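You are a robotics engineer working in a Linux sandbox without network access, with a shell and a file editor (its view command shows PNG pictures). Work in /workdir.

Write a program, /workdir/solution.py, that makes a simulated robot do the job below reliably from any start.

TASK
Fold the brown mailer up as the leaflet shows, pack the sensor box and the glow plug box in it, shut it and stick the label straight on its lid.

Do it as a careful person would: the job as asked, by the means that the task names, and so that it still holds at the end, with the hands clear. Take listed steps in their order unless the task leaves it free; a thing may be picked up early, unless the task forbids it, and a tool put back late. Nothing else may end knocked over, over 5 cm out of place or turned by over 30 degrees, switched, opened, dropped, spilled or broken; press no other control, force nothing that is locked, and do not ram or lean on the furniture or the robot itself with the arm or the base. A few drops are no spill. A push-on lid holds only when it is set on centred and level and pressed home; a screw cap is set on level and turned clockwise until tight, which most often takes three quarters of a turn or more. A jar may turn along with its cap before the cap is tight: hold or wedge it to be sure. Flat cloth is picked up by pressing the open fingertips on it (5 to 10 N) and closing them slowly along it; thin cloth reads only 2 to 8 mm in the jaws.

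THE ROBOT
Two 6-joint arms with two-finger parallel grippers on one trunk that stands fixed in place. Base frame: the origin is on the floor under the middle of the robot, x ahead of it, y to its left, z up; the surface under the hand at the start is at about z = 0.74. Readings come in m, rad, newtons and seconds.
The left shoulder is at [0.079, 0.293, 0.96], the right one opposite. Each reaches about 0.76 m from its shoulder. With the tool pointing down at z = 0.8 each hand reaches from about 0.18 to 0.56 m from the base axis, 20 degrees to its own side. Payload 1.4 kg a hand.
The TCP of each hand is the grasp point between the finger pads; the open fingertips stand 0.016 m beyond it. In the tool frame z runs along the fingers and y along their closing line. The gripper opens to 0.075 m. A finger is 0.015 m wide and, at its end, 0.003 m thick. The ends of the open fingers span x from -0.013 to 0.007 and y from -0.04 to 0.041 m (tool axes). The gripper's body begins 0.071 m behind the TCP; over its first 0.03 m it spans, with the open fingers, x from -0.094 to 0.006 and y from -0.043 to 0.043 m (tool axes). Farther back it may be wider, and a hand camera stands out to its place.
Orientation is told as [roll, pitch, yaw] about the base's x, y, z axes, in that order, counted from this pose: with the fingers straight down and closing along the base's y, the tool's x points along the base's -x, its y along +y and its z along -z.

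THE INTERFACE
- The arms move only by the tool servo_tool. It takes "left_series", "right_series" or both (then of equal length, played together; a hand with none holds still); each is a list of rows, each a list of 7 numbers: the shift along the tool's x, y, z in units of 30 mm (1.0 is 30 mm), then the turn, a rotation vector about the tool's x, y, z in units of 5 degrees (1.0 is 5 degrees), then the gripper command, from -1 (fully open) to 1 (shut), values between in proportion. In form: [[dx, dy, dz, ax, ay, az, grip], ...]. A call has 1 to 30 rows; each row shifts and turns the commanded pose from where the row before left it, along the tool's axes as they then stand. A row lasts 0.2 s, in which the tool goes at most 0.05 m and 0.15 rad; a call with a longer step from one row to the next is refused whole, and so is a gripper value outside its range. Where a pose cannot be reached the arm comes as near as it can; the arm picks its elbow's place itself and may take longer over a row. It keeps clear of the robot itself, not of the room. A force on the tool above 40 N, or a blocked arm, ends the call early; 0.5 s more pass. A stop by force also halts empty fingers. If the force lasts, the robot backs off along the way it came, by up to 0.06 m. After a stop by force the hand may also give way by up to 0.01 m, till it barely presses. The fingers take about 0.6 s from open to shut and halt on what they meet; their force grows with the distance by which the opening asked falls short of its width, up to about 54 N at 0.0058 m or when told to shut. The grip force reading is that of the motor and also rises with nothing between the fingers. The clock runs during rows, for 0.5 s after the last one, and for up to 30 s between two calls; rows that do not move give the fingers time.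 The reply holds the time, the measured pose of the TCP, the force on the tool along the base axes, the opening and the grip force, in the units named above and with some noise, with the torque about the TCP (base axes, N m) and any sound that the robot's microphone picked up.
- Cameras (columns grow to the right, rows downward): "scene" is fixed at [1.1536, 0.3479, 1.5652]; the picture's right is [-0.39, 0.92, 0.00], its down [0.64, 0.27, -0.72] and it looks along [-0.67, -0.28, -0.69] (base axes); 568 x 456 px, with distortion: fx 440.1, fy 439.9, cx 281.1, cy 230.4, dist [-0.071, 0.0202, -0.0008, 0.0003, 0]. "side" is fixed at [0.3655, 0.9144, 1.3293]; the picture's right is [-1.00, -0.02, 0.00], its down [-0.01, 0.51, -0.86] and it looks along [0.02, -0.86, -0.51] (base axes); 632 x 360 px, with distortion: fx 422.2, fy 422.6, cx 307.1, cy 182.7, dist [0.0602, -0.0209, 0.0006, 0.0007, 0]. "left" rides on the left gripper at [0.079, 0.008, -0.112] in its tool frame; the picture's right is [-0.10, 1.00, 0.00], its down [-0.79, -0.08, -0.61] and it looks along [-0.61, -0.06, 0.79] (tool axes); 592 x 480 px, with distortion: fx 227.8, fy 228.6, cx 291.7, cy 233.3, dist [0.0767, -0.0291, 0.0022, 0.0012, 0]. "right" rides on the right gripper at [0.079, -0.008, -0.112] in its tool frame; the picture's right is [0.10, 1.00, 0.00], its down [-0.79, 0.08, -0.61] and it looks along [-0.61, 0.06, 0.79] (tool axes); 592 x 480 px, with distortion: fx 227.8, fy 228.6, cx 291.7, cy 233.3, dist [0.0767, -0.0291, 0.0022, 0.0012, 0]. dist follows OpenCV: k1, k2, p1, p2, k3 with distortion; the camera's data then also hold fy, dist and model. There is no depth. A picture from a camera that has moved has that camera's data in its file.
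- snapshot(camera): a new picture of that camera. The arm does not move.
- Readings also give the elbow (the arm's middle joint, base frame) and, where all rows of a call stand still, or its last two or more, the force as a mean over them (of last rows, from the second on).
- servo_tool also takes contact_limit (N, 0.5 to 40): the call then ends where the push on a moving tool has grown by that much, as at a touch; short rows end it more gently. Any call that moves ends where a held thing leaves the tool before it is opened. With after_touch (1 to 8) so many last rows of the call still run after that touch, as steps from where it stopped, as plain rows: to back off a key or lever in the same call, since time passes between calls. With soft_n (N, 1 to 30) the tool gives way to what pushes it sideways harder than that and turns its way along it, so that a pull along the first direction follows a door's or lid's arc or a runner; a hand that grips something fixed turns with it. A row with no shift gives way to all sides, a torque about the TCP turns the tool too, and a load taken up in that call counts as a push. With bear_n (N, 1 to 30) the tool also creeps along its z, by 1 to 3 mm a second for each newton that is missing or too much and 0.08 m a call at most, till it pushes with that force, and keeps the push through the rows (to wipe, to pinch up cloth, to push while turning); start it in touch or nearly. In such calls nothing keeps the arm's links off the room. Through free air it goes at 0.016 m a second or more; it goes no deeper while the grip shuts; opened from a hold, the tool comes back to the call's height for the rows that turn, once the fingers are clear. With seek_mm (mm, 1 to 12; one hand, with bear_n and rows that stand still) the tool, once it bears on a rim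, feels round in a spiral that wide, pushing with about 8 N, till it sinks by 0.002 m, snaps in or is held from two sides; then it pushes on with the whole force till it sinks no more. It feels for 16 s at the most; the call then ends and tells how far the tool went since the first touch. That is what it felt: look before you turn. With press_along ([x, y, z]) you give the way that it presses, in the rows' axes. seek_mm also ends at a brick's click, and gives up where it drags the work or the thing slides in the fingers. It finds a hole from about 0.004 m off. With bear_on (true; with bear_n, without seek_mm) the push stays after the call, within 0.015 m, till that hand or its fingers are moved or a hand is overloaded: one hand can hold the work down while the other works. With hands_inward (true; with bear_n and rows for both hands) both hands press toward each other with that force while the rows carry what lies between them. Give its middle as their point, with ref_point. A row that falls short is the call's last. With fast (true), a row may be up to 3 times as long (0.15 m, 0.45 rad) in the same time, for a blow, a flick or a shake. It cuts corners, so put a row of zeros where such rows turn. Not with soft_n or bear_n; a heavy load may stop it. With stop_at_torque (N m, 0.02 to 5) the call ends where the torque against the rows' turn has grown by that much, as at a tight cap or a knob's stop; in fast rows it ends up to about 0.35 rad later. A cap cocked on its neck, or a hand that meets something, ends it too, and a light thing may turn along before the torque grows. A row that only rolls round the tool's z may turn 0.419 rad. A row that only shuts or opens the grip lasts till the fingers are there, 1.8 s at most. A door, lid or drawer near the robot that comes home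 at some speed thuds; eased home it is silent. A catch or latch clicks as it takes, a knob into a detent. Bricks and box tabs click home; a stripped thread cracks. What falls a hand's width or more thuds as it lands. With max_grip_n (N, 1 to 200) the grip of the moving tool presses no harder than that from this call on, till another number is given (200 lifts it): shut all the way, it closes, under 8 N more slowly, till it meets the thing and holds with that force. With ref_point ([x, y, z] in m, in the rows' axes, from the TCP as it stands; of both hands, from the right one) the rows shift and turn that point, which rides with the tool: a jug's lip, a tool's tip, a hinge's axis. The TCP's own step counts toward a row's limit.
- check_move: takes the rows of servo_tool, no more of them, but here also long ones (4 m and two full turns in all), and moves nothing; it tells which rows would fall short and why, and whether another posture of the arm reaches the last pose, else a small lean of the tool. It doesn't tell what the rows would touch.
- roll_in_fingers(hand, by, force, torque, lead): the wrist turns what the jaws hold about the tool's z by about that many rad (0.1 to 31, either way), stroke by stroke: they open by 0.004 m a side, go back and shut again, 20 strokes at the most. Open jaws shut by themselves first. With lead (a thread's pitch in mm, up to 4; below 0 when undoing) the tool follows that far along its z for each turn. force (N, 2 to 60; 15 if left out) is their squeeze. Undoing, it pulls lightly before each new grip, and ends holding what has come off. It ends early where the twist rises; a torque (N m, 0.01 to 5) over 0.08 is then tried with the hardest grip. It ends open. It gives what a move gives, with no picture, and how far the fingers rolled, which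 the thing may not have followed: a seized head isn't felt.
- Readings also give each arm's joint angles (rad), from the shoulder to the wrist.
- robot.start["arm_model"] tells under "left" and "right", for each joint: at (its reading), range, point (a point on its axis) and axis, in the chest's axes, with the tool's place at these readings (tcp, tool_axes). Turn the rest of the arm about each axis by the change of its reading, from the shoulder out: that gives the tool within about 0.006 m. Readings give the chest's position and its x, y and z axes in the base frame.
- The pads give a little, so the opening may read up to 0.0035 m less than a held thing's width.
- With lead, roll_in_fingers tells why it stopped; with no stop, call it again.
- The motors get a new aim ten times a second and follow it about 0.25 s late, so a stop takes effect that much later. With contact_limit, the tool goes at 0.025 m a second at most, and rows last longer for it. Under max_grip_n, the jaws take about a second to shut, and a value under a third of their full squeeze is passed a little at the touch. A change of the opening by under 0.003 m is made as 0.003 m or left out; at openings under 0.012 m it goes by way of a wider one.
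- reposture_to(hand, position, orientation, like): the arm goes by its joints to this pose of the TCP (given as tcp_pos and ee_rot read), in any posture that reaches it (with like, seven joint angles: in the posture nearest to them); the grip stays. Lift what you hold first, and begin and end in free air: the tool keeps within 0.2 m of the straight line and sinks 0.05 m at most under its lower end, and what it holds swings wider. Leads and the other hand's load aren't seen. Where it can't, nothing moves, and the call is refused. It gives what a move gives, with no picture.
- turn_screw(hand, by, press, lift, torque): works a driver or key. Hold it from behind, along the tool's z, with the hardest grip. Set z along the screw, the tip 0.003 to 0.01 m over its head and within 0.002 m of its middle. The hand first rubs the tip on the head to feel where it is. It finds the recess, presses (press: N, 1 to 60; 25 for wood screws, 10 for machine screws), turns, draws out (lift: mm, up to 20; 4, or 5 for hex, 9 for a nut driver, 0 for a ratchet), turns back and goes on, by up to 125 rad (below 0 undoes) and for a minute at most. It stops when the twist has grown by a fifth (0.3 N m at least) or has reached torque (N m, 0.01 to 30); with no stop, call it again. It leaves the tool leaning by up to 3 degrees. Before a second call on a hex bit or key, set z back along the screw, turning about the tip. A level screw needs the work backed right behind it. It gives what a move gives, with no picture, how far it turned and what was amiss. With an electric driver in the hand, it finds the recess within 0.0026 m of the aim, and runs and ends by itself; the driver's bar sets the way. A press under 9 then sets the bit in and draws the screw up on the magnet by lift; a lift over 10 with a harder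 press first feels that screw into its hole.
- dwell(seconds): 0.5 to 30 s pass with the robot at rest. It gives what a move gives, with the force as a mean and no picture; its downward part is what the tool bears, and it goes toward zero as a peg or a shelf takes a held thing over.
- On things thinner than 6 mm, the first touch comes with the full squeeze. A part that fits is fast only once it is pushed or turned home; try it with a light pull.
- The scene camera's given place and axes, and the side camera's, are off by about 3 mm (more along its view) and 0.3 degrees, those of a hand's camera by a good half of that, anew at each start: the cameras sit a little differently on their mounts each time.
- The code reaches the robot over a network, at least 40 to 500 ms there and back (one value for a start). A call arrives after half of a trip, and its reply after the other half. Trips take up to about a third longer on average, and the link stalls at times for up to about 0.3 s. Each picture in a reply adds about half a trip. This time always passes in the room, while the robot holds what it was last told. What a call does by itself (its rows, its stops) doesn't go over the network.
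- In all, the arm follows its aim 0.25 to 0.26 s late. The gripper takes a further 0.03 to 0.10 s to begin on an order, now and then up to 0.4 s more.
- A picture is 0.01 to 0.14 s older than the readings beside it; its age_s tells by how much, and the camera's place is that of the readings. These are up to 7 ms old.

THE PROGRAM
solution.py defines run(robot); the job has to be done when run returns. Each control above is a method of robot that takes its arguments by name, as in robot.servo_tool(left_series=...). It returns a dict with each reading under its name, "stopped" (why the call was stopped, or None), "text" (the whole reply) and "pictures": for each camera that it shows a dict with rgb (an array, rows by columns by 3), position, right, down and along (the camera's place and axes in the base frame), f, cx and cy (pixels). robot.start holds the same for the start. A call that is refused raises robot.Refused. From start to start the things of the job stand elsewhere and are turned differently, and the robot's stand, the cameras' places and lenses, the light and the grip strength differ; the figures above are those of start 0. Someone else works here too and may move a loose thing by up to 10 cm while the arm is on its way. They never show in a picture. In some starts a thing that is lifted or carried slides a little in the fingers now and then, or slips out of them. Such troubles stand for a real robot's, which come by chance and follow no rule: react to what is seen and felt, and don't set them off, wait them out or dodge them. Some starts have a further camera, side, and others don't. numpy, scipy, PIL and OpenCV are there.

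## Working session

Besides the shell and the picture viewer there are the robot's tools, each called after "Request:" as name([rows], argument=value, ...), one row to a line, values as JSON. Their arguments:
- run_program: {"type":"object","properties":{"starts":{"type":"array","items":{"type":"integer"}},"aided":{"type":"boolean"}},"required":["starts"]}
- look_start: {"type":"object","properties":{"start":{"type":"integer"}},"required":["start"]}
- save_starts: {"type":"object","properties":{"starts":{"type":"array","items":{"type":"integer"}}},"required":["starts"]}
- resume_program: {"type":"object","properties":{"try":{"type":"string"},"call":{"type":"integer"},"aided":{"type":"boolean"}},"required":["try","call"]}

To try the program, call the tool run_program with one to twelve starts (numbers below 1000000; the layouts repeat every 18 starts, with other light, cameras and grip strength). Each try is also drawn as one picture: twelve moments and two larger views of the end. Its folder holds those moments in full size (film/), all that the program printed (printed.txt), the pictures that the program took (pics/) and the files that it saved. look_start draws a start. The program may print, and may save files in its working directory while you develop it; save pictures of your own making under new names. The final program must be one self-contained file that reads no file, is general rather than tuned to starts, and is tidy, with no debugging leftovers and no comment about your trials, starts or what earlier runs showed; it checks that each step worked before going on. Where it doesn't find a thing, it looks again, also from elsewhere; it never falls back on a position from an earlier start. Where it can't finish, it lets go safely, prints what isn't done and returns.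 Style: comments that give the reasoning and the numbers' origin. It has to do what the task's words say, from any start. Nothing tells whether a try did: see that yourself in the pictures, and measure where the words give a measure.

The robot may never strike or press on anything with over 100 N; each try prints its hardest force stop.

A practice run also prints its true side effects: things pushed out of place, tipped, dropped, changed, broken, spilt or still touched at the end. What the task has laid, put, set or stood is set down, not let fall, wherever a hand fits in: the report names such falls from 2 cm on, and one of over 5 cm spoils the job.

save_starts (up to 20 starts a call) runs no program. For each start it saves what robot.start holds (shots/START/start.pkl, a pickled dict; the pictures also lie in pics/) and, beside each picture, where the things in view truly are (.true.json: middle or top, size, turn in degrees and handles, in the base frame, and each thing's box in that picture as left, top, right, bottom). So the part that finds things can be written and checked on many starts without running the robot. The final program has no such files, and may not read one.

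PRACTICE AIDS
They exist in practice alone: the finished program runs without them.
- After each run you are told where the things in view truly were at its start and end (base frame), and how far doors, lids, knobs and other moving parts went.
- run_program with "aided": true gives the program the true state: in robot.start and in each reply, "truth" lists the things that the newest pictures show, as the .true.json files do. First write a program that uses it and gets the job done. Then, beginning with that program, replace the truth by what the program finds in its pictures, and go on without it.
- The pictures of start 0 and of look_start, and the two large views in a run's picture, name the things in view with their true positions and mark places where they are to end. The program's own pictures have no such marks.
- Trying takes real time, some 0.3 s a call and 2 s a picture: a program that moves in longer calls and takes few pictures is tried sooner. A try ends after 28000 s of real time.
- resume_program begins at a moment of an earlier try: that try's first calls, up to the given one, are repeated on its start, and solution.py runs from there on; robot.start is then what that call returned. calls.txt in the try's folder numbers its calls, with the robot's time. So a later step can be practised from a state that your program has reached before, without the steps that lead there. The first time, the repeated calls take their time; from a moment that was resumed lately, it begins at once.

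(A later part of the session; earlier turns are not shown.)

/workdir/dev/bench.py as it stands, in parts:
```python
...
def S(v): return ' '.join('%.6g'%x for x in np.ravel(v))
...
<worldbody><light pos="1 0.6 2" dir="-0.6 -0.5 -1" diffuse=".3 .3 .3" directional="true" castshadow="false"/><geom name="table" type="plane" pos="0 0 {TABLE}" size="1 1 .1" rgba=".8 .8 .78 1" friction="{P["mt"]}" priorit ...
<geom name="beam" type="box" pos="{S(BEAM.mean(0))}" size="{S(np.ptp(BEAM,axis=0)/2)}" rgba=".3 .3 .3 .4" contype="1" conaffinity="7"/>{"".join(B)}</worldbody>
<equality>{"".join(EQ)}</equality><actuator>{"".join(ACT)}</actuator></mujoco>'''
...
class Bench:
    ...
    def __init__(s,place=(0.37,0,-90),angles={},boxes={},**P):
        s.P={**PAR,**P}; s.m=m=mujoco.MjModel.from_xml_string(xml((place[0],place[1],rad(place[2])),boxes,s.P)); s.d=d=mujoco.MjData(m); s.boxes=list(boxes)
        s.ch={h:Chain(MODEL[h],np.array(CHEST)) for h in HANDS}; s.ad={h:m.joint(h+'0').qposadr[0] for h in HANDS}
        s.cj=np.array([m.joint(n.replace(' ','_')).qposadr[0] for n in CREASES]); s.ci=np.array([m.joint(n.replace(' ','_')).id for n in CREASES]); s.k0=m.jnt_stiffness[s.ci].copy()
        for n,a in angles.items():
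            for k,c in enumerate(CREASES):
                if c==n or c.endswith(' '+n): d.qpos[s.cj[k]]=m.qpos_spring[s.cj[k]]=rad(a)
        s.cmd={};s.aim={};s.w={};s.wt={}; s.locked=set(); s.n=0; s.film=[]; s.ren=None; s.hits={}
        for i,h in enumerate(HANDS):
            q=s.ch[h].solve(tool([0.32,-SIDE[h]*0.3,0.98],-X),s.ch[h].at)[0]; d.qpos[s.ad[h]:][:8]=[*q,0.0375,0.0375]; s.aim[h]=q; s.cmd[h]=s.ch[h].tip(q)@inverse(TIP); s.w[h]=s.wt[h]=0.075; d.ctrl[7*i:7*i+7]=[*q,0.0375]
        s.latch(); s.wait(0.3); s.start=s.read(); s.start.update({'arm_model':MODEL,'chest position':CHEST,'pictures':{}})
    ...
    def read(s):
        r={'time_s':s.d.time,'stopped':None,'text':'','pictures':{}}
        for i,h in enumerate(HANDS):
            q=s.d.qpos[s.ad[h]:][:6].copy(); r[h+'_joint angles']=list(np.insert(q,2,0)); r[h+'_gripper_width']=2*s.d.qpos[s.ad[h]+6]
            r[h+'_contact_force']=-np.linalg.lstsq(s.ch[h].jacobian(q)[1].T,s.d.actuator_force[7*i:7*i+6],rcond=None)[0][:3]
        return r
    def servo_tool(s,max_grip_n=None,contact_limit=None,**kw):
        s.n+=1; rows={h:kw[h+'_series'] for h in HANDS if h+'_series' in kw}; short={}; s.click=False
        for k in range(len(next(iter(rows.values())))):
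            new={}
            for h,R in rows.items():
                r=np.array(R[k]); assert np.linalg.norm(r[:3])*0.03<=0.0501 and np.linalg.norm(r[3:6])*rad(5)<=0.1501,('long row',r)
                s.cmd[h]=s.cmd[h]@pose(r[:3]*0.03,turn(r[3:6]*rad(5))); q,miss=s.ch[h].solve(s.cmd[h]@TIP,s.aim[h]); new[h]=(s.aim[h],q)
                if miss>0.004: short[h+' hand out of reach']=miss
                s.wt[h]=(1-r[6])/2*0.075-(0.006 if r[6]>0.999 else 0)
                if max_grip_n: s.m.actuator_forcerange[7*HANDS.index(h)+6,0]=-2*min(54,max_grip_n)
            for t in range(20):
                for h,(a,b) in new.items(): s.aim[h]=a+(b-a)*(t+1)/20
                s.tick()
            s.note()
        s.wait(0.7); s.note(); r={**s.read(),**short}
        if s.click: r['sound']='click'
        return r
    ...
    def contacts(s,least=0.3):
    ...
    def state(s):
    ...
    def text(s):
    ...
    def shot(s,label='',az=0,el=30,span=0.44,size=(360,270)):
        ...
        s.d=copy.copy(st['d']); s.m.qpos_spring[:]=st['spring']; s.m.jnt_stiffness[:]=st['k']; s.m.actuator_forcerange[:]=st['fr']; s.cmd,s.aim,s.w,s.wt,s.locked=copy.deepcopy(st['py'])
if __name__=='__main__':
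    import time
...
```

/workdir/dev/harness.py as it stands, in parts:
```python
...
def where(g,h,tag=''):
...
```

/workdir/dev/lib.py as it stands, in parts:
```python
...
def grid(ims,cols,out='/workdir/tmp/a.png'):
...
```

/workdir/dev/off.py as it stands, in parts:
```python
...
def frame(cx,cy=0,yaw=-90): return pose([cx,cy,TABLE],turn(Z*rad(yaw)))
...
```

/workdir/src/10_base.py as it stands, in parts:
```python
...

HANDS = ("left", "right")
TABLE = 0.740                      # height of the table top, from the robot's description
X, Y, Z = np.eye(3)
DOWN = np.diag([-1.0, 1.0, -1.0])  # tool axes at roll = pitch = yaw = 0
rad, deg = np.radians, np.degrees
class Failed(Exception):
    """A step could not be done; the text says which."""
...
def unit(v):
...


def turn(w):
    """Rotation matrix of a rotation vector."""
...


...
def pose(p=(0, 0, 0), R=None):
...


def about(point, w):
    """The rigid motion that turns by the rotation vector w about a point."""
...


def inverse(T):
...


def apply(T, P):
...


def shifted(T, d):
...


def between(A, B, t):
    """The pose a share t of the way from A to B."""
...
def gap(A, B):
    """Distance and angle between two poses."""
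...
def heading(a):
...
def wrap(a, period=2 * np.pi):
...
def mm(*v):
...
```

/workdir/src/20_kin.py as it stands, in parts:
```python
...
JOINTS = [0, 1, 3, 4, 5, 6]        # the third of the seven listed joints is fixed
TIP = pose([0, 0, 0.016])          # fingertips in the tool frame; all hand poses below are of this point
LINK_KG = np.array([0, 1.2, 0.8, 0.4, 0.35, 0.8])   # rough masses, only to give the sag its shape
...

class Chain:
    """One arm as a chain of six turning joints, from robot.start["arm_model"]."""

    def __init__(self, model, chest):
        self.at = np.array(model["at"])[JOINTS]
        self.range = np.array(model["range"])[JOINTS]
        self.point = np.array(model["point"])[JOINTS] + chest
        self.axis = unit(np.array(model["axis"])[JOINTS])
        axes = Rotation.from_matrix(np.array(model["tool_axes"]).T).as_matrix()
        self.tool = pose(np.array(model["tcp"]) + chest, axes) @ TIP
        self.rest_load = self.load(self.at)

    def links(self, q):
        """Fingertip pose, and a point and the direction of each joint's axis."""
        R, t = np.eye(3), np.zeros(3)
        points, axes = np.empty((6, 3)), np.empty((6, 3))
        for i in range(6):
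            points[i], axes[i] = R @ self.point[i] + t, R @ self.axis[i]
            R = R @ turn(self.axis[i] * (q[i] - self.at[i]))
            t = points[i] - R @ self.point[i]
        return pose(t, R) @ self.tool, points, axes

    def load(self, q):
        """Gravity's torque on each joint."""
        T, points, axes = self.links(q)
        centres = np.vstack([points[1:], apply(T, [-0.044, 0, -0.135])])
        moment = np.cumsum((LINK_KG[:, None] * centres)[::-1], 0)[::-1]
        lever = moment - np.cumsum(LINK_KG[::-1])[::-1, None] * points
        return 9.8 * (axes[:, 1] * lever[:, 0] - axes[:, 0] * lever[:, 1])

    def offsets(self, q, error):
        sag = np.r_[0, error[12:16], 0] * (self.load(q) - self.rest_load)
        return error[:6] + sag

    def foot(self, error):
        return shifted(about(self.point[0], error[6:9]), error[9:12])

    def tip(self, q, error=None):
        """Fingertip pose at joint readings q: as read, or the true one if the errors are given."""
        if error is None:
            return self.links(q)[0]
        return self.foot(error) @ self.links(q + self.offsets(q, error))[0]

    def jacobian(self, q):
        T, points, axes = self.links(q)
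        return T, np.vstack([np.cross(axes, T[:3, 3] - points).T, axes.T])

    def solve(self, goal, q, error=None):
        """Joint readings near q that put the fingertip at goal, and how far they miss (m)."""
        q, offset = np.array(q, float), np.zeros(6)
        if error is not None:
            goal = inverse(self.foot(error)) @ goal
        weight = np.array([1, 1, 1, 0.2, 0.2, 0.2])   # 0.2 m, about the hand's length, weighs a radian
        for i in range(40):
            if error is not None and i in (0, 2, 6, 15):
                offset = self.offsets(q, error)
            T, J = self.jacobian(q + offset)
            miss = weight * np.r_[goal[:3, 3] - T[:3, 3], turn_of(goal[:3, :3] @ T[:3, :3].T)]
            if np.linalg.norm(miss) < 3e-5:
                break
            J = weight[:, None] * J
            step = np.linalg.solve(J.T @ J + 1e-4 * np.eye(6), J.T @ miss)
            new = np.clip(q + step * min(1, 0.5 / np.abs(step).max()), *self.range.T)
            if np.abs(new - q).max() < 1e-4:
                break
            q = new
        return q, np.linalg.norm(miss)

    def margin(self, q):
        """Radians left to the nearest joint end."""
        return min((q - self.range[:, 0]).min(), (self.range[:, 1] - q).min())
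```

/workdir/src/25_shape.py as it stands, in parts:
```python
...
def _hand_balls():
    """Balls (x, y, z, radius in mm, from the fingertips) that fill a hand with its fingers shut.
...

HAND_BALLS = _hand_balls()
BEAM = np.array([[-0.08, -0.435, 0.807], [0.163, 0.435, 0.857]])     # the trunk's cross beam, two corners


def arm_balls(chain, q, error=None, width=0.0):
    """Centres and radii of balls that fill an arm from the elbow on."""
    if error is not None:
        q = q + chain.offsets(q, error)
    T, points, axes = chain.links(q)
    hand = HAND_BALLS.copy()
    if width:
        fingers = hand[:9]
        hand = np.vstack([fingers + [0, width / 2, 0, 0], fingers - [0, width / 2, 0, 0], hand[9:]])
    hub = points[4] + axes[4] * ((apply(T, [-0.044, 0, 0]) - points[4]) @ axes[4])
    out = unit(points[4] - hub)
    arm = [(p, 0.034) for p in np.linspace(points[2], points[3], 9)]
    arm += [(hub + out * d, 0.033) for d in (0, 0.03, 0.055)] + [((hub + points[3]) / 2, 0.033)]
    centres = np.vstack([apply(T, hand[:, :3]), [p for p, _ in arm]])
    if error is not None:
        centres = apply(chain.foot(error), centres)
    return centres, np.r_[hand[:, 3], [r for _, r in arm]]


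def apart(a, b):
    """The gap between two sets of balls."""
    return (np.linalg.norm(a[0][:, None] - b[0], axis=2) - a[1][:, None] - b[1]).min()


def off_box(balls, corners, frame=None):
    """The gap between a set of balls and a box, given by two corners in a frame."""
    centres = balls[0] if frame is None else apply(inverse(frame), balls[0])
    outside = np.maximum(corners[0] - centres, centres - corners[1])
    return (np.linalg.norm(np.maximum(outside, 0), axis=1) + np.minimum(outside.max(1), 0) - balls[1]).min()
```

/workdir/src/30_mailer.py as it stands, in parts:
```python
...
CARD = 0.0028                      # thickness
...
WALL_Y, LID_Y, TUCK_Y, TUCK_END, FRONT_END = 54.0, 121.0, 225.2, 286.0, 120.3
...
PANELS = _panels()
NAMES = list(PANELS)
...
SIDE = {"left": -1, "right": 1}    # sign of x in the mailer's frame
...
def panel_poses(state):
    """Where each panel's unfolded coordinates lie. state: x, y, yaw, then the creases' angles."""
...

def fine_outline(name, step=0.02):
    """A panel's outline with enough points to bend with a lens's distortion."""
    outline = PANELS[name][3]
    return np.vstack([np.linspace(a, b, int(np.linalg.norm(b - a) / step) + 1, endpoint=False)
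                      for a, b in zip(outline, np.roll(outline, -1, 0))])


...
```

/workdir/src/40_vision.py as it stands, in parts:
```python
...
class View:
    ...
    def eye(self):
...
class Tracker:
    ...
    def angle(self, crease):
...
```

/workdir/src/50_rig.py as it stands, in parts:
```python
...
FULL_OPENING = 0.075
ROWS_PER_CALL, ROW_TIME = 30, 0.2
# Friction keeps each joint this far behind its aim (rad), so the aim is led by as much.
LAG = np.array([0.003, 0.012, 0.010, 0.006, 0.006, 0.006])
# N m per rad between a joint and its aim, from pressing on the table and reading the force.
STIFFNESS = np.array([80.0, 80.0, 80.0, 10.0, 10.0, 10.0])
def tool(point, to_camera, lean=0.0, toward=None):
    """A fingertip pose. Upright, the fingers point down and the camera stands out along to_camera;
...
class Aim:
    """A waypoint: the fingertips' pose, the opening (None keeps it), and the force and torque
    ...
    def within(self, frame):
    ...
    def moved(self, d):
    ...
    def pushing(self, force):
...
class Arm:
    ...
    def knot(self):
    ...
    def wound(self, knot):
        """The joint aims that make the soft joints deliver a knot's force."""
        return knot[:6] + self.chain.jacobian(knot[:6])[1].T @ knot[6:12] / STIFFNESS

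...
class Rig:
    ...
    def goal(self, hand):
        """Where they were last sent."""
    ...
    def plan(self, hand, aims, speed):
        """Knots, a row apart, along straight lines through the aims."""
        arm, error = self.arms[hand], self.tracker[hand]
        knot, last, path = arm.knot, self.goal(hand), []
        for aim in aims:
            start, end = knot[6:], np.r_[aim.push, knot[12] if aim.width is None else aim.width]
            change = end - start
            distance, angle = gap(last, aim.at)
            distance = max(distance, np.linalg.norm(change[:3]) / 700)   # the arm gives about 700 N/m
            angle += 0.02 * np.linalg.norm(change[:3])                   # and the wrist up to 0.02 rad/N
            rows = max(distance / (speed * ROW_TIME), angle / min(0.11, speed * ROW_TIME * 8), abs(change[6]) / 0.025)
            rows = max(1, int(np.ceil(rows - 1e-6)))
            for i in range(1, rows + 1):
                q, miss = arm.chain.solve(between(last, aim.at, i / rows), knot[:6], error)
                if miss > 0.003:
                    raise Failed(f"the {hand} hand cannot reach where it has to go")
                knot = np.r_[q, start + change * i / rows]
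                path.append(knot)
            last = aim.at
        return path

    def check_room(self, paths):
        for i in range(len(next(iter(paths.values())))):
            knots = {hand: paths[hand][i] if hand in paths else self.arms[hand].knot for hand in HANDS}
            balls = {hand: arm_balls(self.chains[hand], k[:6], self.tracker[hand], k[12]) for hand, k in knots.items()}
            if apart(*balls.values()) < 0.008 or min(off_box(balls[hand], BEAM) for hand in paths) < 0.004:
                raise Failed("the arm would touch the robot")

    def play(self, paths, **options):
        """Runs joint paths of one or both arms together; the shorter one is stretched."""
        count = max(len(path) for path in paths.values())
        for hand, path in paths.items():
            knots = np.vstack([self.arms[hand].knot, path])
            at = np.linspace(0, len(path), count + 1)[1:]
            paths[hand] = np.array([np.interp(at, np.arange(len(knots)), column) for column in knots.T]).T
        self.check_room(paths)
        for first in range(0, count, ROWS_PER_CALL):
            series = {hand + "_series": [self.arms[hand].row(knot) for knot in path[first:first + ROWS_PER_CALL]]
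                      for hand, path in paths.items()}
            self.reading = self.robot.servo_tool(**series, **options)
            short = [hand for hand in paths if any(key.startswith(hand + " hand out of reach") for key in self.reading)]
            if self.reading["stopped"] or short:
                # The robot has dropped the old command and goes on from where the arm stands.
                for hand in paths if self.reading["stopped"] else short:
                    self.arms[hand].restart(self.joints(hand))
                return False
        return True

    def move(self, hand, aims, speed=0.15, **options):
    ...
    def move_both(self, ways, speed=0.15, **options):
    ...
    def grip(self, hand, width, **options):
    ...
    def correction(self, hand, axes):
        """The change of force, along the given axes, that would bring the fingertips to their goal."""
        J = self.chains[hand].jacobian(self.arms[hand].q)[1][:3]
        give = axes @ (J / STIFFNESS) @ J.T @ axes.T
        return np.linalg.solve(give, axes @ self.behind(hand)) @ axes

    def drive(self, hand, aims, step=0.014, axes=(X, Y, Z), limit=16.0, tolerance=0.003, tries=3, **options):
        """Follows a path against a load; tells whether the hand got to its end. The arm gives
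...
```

```bash
cd /workdir && python3 - <<'E'
s=open('src/20_kin.py').read()
a=s.index('class Chain:')
s=s[:a]+'''class Chain:
    """One arm as a chain of six turning joints, from robot.start["arm_model"].

    Joint angles and poses may come in stacks, so that many can be judged at once.
    """

    def __init__(self, model, chest):
        self.at = np.array(model["at"])[JOINTS]
        self.range = np.array(model["range"])[JOINTS]
        self.point = np.array(model["point"])[JOINTS] + chest
        self.axis = unit(np.array(model["axis"])[JOINTS])
        self.skew = np.cross(np.eye(3), self.axis[:, None])
        axes = Rotation.from_matrix(np.array(model["tool_axes"]).T).as_matrix()
        self.tool = pose(np.array(model["tcp"]) + chest, axes) @ TIP
        self.rest_load = self.load(self.at)
        # With the upper arm upright and all else level and ahead, the links' lengths can be read off.
        T, points, _ = self.links(rad([0, 0, 90, 0, 90, 0]))
        self.mirror = np.array([1, np.sign(self.axis[0, 2]), 1])
        self.shoulder, self.upper, self.fore = points[1] - points[0], points[2] - points[1], points[3] - points[2]
        self.wrist = points[4, 0] - points[3, 0]
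        self.hub = apply(inverse(T), points[3] + self.wrist * X)     # where the last two axes cross

    def links(self, q):
        """Fingertip pose, and a point and the direction of each joint's axis."""
        a = (q - self.at)[..., None, None]
        steps = np.zeros(q.shape + (4, 4))
        steps[..., :3, :3] = np.eye(3) + np.sin(a) * self.skew + (1 - np.cos(a)) * (self.skew @ self.skew)
        steps[..., :3, 3] = self.point - (steps[..., :3, :3] @ self.point[..., None])[..., 0]
        steps[..., 3, 3] = 1
        for i in range(1, 6):
            steps[..., i, :, :] = steps[..., i - 1, :, :] @ steps[..., i, :, :]
        R = steps[..., :3, :3]
        points = (R @ self.point[..., None])[..., 0] + steps[..., :3, 3]
        return steps[..., 5, :, :] @ self.tool, points, (R @ self.axis[..., None])[..., 0]

    def load(self, q):
        """Gravity's torque on each joint."""
        T, points, axes = self.links(q)
        centres = np.vstack([points[1:], apply(T, [-0.044, 0, -0.135])])
        moment = np.cumsum((LINK_KG[:, None] * centres)[::-1], 0)[::-1]
        lever = moment - np.cumsum(LINK_KG[::-1])[::-1, None] * points
        return 9.8 * (axes[:, 1] * lever[:, 0] - axes[:, 0] * lever[:, 1])

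    def offsets(self, q, error):
        sag = np.r_[0, error[12:16], 0] * (self.load(q) - self.rest_load)
        return error[:6] + sag

    def foot(self, error):
        return shifted(about(self.point[0], error[6:9]), error[9:12])

    def tip(self, q, error=None):
        """Fingertip pose at joint readings q: as read, or the true one if the errors are given."""
        if error is None:
            return self.links(q)[0]
        return self.foot(error) @ self.links(q + self.offsets(q, error))[0]

    def jacobian(self, q):
        T, points, axes = self.links(q)
        return np.vstack([np.cross(axes, T[:3, 3] - points).T, axes.T])

    def angles(self, T):
        """The joint angles of a faultless arm for a fingertip pose; NaN beyond its length."""
        hub = (T[..., :3, :3] @ self.hub + T[..., :3, 3] - self.point[0]) * self.mirror
        x, z = T[..., :3, 0] * self.mirror, T[..., :3, 2] * self.mirror
        out = unit(hub * [1, 1, 0])
        pitch = wrap(np.arctan2(-z[..., 2], (z * out).sum(-1)) - np.pi / 2) + np.pi / 2
        r = (hub * out).sum(-1) - self.shoulder[0] - self.wrist * np.cos(pitch)
        h = hub[..., 2] - self.shoulder[2] + self.wrist * np.sin(pitch)
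        a, b, c = np.linalg.norm(self.upper), np.linalg.norm(self.fore), np.hypot(r, h)
        cosine = (a * a + c * c - b * b) / (2 * a * c)
        lift = np.arctan2(r, h) - np.arccos(np.where(np.abs(cosine) < 0.995, cosine, np.nan))
        fore = np.arctan2(a * np.cos(lift) - h, r - a * np.sin(lift)) + np.arctan2(self.fore[2], self.fore[0])
        x0 = -out * np.sin(pitch)[..., None] - Z * np.cos(pitch)[..., None]
        return np.stack([np.arctan2(hub[..., 1], hub[..., 0]), lift, fore - lift + np.pi / 2, pitch - fore,
                         np.arccos((z * np.cross(Z, out)).sum(-1)),
                         np.arctan2((np.cross(x0, x) * z).sum(-1), (x0 * x).sum(-1))], -1)

    def solve(self, T, error):
        """The joint readings at which the fingertips truly have this pose."""
        q = self.angles(inverse(self.foot(error)) @ T)
        return q - self.offsets(q - error[:6], error)

    def margin(self, q):
        """Radians left to the nearest joint end; negative for what cannot be reached."""
        return np.nan_to_num(np.minimum(q - self.range[:, 0], self.range[:, 1] - q).min(-1), nan=-1.0)
'''
open('src/20_kin.py','w').write(s)
s=open('src/25_shape.py').read()
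a=s.index('HAND_BALLS = ')
s=s[:a]+'''HAND_BALLS = _hand_balls()
FINGER_BALLS = 9


def block(frame, low, high):
    """An obstacle: a box between two corners in a frame."""
    return inverse(frame), np.array(low, float), np.array(high, float)


BEAM = block(np.eye(4), [-0.08, -0.435, 0.807], [0.163, 0.435, 0.857])     # the trunk's cross beam


def arm_balls(chain, q, width):
    """Centres and radii of balls that fill an arm from the elbow on, at true joint angles q."""
    T, points, axes = chain.links(q)
    fingers, spread = HAND_BALLS[:FINGER_BALLS], np.array([0, width / 2, 0, 0])
    hand = np.vstack([fingers + spread, fingers - spread, HAND_BALLS[FINGER_BALLS:]])
    hub = T[..., :3, :3] @ chain.hub + T[..., :3, 3]
    elbow, wrist, out = points[..., 2, :], points[..., 3, :], unit(points[..., 4, :] - hub)
    arm = [elbow + t * (wrist - elbow) for t in np.linspace(0, 1, 9)]
    arm += [hub + out * d for d in (0, 0.03, 0.055)] + [(hub + wrist) / 2]
    centres = hand[:, :3] @ np.swapaxes(T[..., :3, :3], -1, -2) + T[..., None, :3, 3]
    return np.concatenate([centres, np.stack(arm, -2)], -2), np.r_[hand[:, 3], [0.034] * len(arm)]


def apart(a, b):
    """The gap between two sets of balls."""
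    distance = np.linalg.norm(a[0][..., :, None, :] - b[0][..., None, :, :], axis=-1)
    return (distance - a[1][:, None] - b[1]).min((-1, -2))


def clearance(balls, blocks):
    """The gap between a set of balls and the nearest of some obstacles."""
    least = np.ones(balls[0].shape[:-2])
    for back, low, high in blocks:
        centres = apply(back, balls[0])
        outside = np.maximum(low - centres, centres - high)
        distance = np.linalg.norm(np.maximum(outside, 0), axis=-1) + np.minimum(outside.max(-1), 0)
        least = np.minimum(least, (distance - balls[1]).min(-1))
    return least
'''
open('src/25_shape.py','w').write(s)
s=open('src/50_rig.py').read()
s=s.replace("jacobian(knot[:6])[1].T","jacobian(knot[:6]).T").replace("jacobian(self.arms[hand].q)[1][:3]","jacobian(self.arms[hand].q)[:3]")
s=s.replace('''                q, miss = arm.chain.solve(between(last, aim.at, i / rows), knot[:6], error)
                if miss > 0.003:
                    raise''','''                q = arm.chain.solve(between(last, aim.at, i / rows), error)
                if arm.chain.margin(q) < 0:
                    raise''')
a=s.index('    def check_room'); b=s.index('    def play')
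s=s[:a]+'''    def balls(self, hand, q=None, width=None):
        """Balls that fill an arm where it is meant to be, or at other joint readings."""
        arm, error = self.arms[hand], self.tracker[hand]
        q = (arm.q if q is None else q) + arm.chain.offsets(arm.q, error)
        centres, radii = arm_balls(arm.chain, q, arm.width if width is None else width)
        return apply(arm.chain.foot(error), centres), radii

    def check_room(self, paths):
        balls = {hand: self.balls(hand, paths[hand][:, :6], paths[hand][:, 12].max()) if hand in paths
                 else self.balls(hand) for hand in HANDS}
        if apart(*balls.values()).min() < 0.006 or min(clearance(balls[h], [BEAM]).min() for h in paths) < 0.002:
            raise Failed("the arm would touch the robot")

'''+s[b:]
s+='''
    def travel(self, hand, aim, obstacles, room=0.015):
        """Goes through free air, joint by joint, by the lowest of some detours that keeps clear."""
        arm, chain, error = self.arms[hand], self.chains[hand], self.tracker[hand]
        width = arm.width if aim.width is None else aim.width
        ends = self.goal(hand), aim.at
        last = chain.solve(aim.at, error)
        if chain.margin(last) < 0:
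            raise Failed(f"the {hand} hand cannot reach where it has to go")
        other, best = self.balls(OTHER[hand]), (-1, None)
        for rise, back in DETOURS:
            level = max(T[2, 3] for T in ends) + rise
            stops = [chain.solve(shifted(T, Z * (level - T[2, 3]) + back * unit((chain.point[0] - T[:3, 3]) * [1, 1, 0])), error)
                     for T in ends if rise or back]
            stops = [arm.q] + [np.clip(q, *(chain.range + [0.05, -0.05]).T) for q in stops if not np.isnan(q).any()] + [last]
            q = np.vstack([np.linspace(a, b, self._rows(chain, a, b) + 1)[1:] for a, b in zip(stops, stops[1:])])
            balls = self.balls(hand, np.vstack([arm.q, q]), max(width, arm.width))
            gaps = np.minimum(clearance(balls, obstacles + [BEAM]), apart(balls, other) - 0.015)
            # Near its ends a way may be as tight as the ends themselves are.
            steps = np.arange(len(gaps))
            allowed = np.minimum(room, np.minimum(gaps[0] - 0.004 + 0.002 * steps, gaps[-1] - 0.004 + 0.002 * steps[::-1]))
            best = max(best, ((gaps - allowed).min(), q), key=lambda pair: pair[0])
            if best[0] >= 0:
                break
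        if best[0] < -room:
            raise Failed(f"the {hand} hand finds no free way")
        q = best[1]
        return self.play({hand: np.c_[q, np.zeros((len(q), 6)), np.linspace(arm.width, width, len(q) + 1)[1:]]})

    @staticmethod
    def _rows(chain, a, b):
        """Rows for a move between two joint positions, at 0.2 m and 0.6 rad a second at most."""
        poses = chain.tip(np.linspace(a, b, 7))
        return 1 + int(6 * max(max(np.divide(gap(A, B), [0.04, 0.12])) for A, B in zip(poses, poses[1:])))
'''
s=s.replace("ROWS_PER_CALL, ROW_TIME = 30, 0.2\n","ROWS_PER_CALL, ROW_TIME = 30, 0.2\n# Ways round things: how far the hand rises, and how far it draws back toward its shoulder.\nDETOURS = [(0, 0), (0.04, 0), (0.04, 0.05), (0.1, 0), (0.1, 0.06), (0.02, 0.1), (0.1, 0.12), (0.18, 0), (0.18, 0.08), (0.25, 0.05)]\n")
open('src/50_rig.py','w').write(s)
s=open('src/10_base.py').read()
s=s.replace('HANDS = ("left", "right")\n','HANDS = ("left", "right")\nOTHER = {"left": "right", "right": "left"}\n')
open('src/10_base.py','w').write(s)
s=open('src/30_mailer.py').read()
s=s.replace('''def fine_outline''','''def panel_blocks(state, names=NAMES):
    poses = panel_poses(state)
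    return [block(poses[name], [*PANELS[name][3].min(0), 0], [*PANELS[name][3].max(0), CARD]) for name in names]


def fine_outline''')
open('src/30_mailer.py','w').write(s)
s=open('dev/bench.py').read()
s=s.replace("{S(BEAM.mean(0))}","{S((BEAM[1]+BEAM[2])/2)}").replace("{S(np.ptp(BEAM,axis=0)/2)}","{S((BEAM[2]-BEAM[1])/2)}")
s=s.replace("q=s.ch[h].solve(tool([0.32,-SIDE[h]*0.3,0.98],-X),s.ch[h].at)[0]","q=s.ch[h].angles(tool([0.32,-SIDE[h]*0.3,0.98],-X))")
s=s.replace("q,miss=s.ch[h].solve(s.cmd[h]@TIP,s.aim[h]);","q=s.ch[h].angles(s.cmd[h]@TIP); miss=-s.ch[h].margin(q); q=s.aim[h] if miss>0.5 else np.clip(q,*s.ch[h].range.T);")
s=s.replace("jacobian(q)[1].T","jacobian(q).T")
s=s[:s.index("if __name__=='__main__'")]+'''class BJob(Job):
    noise=0
    def look(s,*a,**k):
        x=s.robot.state(); s.tracker.x[:len(x)]=x+s.noise*np.r_[0.001,0.001,0.007,np.full(len(x)-3,0.03)]*np.random.randn(len(x))
    def trace(s,label,az=None,el=30):
        b=s.robot; c={k:v for k,v in b.contacts().items() if any(n[:-1] in HANDS or n[:-3] in HANDS for n in k)}
        print(f'{label:9s} t={b.d.time:.0f}',b.text(),'|',' '.join(f'{k[0]}/{k[1]}:{v:.0f}' for k,v in c.items()).replace('right','R').replace('left','L'),'| hits '+' '.join(f'{k[0]}/{k[1]}:{v:.0f}' for k,v in b.hits.items()) if b.hits else ''); b.hits={}
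        for a in ([] if az is None else np.atleast_1d(az)): b.shot(label,a,el)
def start(*a,**k):
    b=Bench(*a,**k); g=BJob(b); g.look(); return b,g
'''
open('dev/bench.py','w').write(s)
E
cat > src/60_job.py <<'E'


# ------------------------------------------------------------------ folding
# All paths are written in mm for the mailer's right side and mirrored for its left.

TABLE_TOP = block(np.eye(4), [-1, -1, 0], [2, 1, TABLE])
HOLD_N = 22.0


def at(side, point, camera, lean=0, toward=0, width=0.0):
    """An aim in the mailer's frame; camera and toward are headings in degrees from its x."""
    flip = np.array([SIDE[side], 1, 1])
    return Aim(tool(flip * point / 1000, flip * heading(rad(camera)), lean, flip * heading(rad(toward))), width / 1000)


def on_panel(name, point, **angles):
    """Where a point of the flat blank (mm) lies in the mailer's frame, with creases at these angles."""
    point = np.array(point, float)
    while name != "floor":
        parent, hinge, axis, _ = PANELS[name]
        point = apply(about(hinge * 1000, axis * rad(angles.get(name.split()[-1], 0))), point)
        name = parent
    return point


def backed(aim, distance):
    """The aim drawn back along the fingers."""
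    return aim.moved(-distance * aim.at[:3, 2])


class Job(Rig):
    def __init__(self, robot):
        super().__init__(robot)
        self.things = {}

    def trace(self, *a, **k):
        pass

    def placed(self, aims):
        return [aim.within(self.tracker.frame) for aim in aims]

    def obstacles(self):
        return panel_blocks(self.tracker["mailer"]) + list(self.things.values()) + [TABLE_TOP]

    def go(self, hand, aim):
        self.travel(hand, aim.within(self.tracker.frame), self.obstacles())

    def park(self, hand):
        self.travel(hand, Aim(tool([0.30, -0.33 * SIDE[hand], 0.95], -X)), self.obstacles())

    def hold(self, hand, aim, force=HOLD_N, rise=0.075):
        """Pins the mailer down with the fingertips."""
        self.go(hand, aim.moved(rise * Z))
        near, down = self.placed([aim.moved(0.008 * Z), aim])
        self.move(hand, [near])
        self.drive(hand, [], limit=4, tolerance=0.002, tries=2)
        side = self.arms[hand].push[:3] * [1, 1, 0]
        self.move(hand, [down.pushing(side), down.pushing(-force * Z)], 0.06)

    def let_go(self, hand, rise=0.075):
        here = Aim(self.goal(hand))
        self.move(hand, [here, here.moved(rise * Z)], 0.12)

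    def ease(self, hand, aims, slack):
        """Goes back with a springy flap: the force is gone by the aim numbered slack."""
        force = self.arms[hand].push[:3]
        self.move(hand, [aim.pushing(force * max(0, 1 - (i + 1) / slack)) for i, aim in enumerate(aims)], 0.12)

    def ear_aim(self, side, wall, wall_angle, angle, off=4):
        sign = 1 if wall == "back" else -1
        point = on_panel(f"right {wall} ear", (127, sign * 86, -off), ear=angle, **{wall: wall_angle})
        return at(side, point, 0, 56, -8) if wall == "back" else at(side, point, 0, 45, -15)

    def fold_ear(self, side, wall, peak=140):
        wall_angle, now = self.tracker.angle(wall), self.tracker.angle(f"{side} {wall} ear")
        first = self.ear_aim(side, wall, wall_angle, now, 14)
        self.go(side, backed(first, 0.035))
        self.move(side, self.placed([first]))
        self.trace("at ear", 60)
        angles = np.arange(peak, now, -20)[::-1]
        self.drive(side, self.placed([self.ear_aim(side, wall, wall_angle + 12 * np.cos(rad(a)), a) for a in angles]))
        self.trace("peak", 60)
        out = [self.ear_aim(side, wall, wall_angle, a) for a in np.linspace(peak, 70, 4)[1:]]
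        self.ease(side, self.placed(out + [backed(out[-1], 0.03)]), 3)

    def ears(self, side):
        self.hold(OTHER[side], at(OTHER[side], (0, 0, 2.8), -100, 35, -45))
        for wall in ("front", "back"):
            self.look()
            self.fold_ear(side, wall)
            self.trace("free")
E
cat > tmp/b1.py <<'E'
import sys; sys.path.insert(0,'/workdir/dev')
from bench import *
import time,traceback; t0=time.time()
b,g=start((0.37,0.03,-90),{'front':76,'back':74})
try: g.ears('right')
except Exception: traceback.print_exc(limit=-3)
print(time.time()-t0); grid(b.film,4)
E
python3 tmp/b1.py
```

```text
at ear    t=11 (370,30,-90) up -0 tilt 0 front=76 back=73 | floor/La:8 floor/Lb:16 
peak      t=21 (370,30,-90) up -0 tilt 0 front=67 back=73 RFE=135 | floor/La:8 floor/Lb:16 R_front_ear/Rb:3 
free      t=23 (370,30,-90) up -0 tilt 0 front=76 back=73 RFE=76 | floor/La:8 floor/Lb:16 
at ear    t=25 (370,30,-90) up -0 tilt 0 front=76 back=74 RFE=76 | floor/La:8 floor/Lb:16 
peak      t=35 (370,30,-90) up -0 tilt 0 front=76 back=64 RFE=76 RBE=135 RW=12 | floor/La:8 floor/Lb:16 R_back_ear/Ra:4 | hits righttip/right_wing:5
free      t=37 (370,30,-90) up -0 tilt 0 front=76 back=73 RFE=76 RBE=76 RW=12 | floor/La:8 floor/Lb:16 
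3.4596805572509766
```

View /workdir/tmp/a.png

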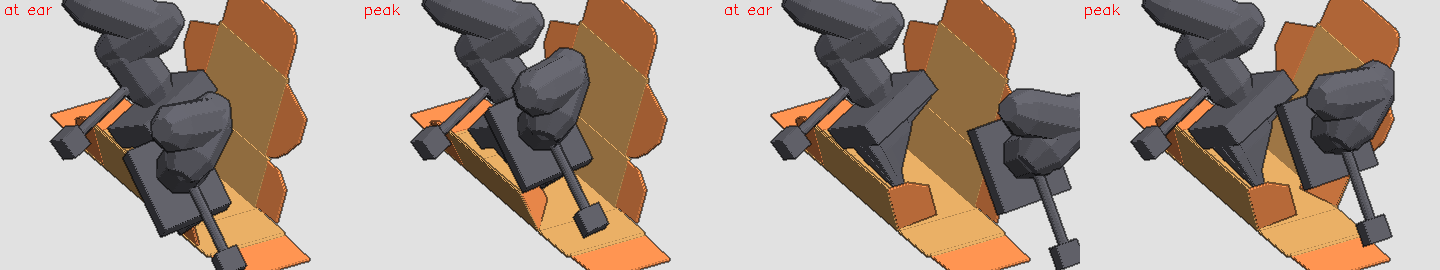

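```bash
cd /workdir && python3 - <<'E'
s=open('src/60_job.py').read()
s=s.replace('at(side, point, 0, 56, -8) if','at(side, point, -135, 50, -10) if')
a=s.index('    def ears(self')
s=s[:a]+'''    def wall_grip(self, hand, angle, width, lift=0, roll=0):
        """The aim that holds the front wall at an angle, leaning away from the other hand."""
        aim = at(hand, (35, -WALL_Y - 0, 36), 0, 38, 0, width)
        T = about(mm(0, -WALL_Y, 1.4), X * rad(90 - angle)) @ aim.at
        return Aim(shifted(about(mm(0, 0, 0), Y * rad(roll) * SIDE[hand]) @ T, lift * Z / 1000), aim.width)

    def take_front(self, hand):
        aim = self.wall_grip(hand, self.tracker.angle("front"), 28)
        self.go(hand, aim.moved(0.05 * Z))
        self.move(hand, self.placed([aim]))
        self.drive(hand, [], limit=4, tolerance=0.0015, tries=2)
        self.grip(hand, 0)

    def pin_front(self, hand, angle):
        aim, = self.placed([self.wall_grip(hand, angle, 0)])
        self.move(hand, [aim.pushing(-3 * Z), aim.pushing(-HOLD_N * Z)], 0.08)

    def drop_front(self, hand):
        here = Aim(self.goal(hand))
        self.move(hand, [here], 0.1)
        self.grip(hand, 0.035)
        self.move(hand, [here.moved(0.05 * Z)])

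    def ears(self, side):
        for wall in ("front", "back"):
            self.look()
            self.fold_ear(side, wall)
            self.trace("free")

    def roll_aim(self, side, x, z, lean, width):
        """Jaws across the side wall, with the inner fingertip at x, z."""
        R = turn(Y * rad(lean) * SIDE[side])
        centre = mm(SIDE[side] * x, -10, z) + R @ mm(SIDE[side] * width / 2, 0, 0)
        return Aim(pose(centre, R @ tool([0, 0, 0], -Y, 18)[:3, :3]), width / 1000)

    def side_wall(self, side):
        holder = OTHER[side]
        self.go(side, self.roll_aim(side, 255, 25, 45, 0))
        self.move_both({holder: self.placed([self.wall_grip(holder, 80, 0), self.wall_grip(holder, 74, 0, 18, 5)]),
                        side: self.placed([self.roll_aim(side, 250, 7, 45, 0)])}, 0.08)
        self.trace("lifted", 0)
        self.move(side, self.placed([self.roll_aim(side, 217, 7, 45, 0)]), 0.06)
        self.pin_front(holder, 88)
        self.trace("under", 0)
        for part in ([(180, 20, 45, 0), (150, 45, 45, 0), (125, 75, 45, 20), (100, 86, 45, 55)], [(80, 88, 45, 58), (55, 88, 45, 60)],
                     [(48, 70, 25, 55), (52, 52, 12, 47)], [(62, 36, 4, 36)], [(84, 28, 0, 13)]):
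            self.drive(side, self.placed([self.roll_aim(side, *p) for p in part]), tries=0)
            self.trace("roll", 0)
        self.grip(side, 0.004)
        self.trace("pinch", 0)
        self.grip(side, 0.03)
        self.move(side, [Aim(self.goal(side)), Aim(self.goal(side)).moved(0.06 * Z)])
        self.trace("free", 0)
'''
open('src/60_job.py','w').write(s)
E
cat > tmp/b1.py <<'E'
import sys; sys.path.insert(0,'/workdir/dev')
from bench import *
import time,traceback; t0=time.time()
b,g=start((0.37,0.03,-90),{'front':76,'back':74})
try: g.take_front('left'); g.pin_front('left',85); g.trace('held'); g.ears('right'); g.side_wall('right'); g.drop_front('left'); g.trace('end')
except Exception: traceback.print_exc(limit=-3)
print(time.time()-t0); grid(b.film,4)
E
python3 tmp/b1.py
```

```text
held      t=8 (365,37,-90) up -0 tilt 0 front=86 back=73 | front/La:55 front/Lb:54 
at ear    t=13 (357,54,-89) up 0 tilt 0 front=86 back=73 | front/La:23 front/Lb:46 
peak      t=20 (358,55,-89) up -0 tilt 0 front=87 back=73 | front/La:51 front/Lb:36 | hits front/lefttip:50
free      t=22 (355,55,-89) up -0 tilt 0 front=88 back=73 | front/La:22 front/Lb:49 
at ear    t=28 (355,55,-89) up 0 tilt 0 front=88 back=73 | front/La:51 front/Lb:34 L_front_ear/La:13 L_front_ear/Lb:9 | hits front/lefttip:71
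peak      t=35 (359,61,-88) up -0 tilt 0 front=87 back=66 RBE=14 | front/La:55 front/Lb:52 R_back_ear/Rb:2 | hits front/lefttip:71
free      t=36 (355,57,-89) up 1 tilt 0 front=88 back=72 RBE=36 | front/La:12 front/Lb:25 | hits front/lefttip:39
lifted    t=41 (342,44,-93) up 46 tilt 18 front=74 back=73 LO=4 LT=6 LI=5 RBE=37 | front/La:25 front/Lb:44 | hits front/lefttip:54
under     t=44 (351,70,-89) up -0 tilt 0 front=88 back=73 RBE=37 | front/La:31 front/Lb:54 
roll      t=52 (344,81,-88) up 0 tilt 0 front=89 back=73 RBE=37 | front/La:32 front/Lb:17 | hits front/lefttip:63
roll      t=56 (343,81,-88) up 0 tilt 0 front=90 back=73 RBE=36 | front/La:36 front/Lb:20 | hits front/lefttip:40
roll      t=60 (342,81,-88) up -0 tilt 0 front=90 back=73 RBE=37 | front/La:50 front/Lb:64 | hits front/lefttip:59
roll      t=62 (342,81,-88) up 0 tilt 0 front=90 back=73 RBE=37 | front/La:54 front/Lb:60 
roll      t=63 (343,81,-88) up -0 tilt 0 front=89 back=73 RBE=37 | front/La:12 front/Lb:23 
pinch     t=64 (343,81,-88) up 0 tilt 0 front=89 back=73 RBE=37 | front/La:20 front/Lb:42 
free      t=66 (345,80,-88) up 0 tilt 0 front=89 back=73 RBE=37 | front/La:78 front/Lb:69 | hits front/lefttip:2
end       t=70 (359,50,-90) up -0 tilt 0 front=76 back=73 RBE=37 |  
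11.82380485534668
```

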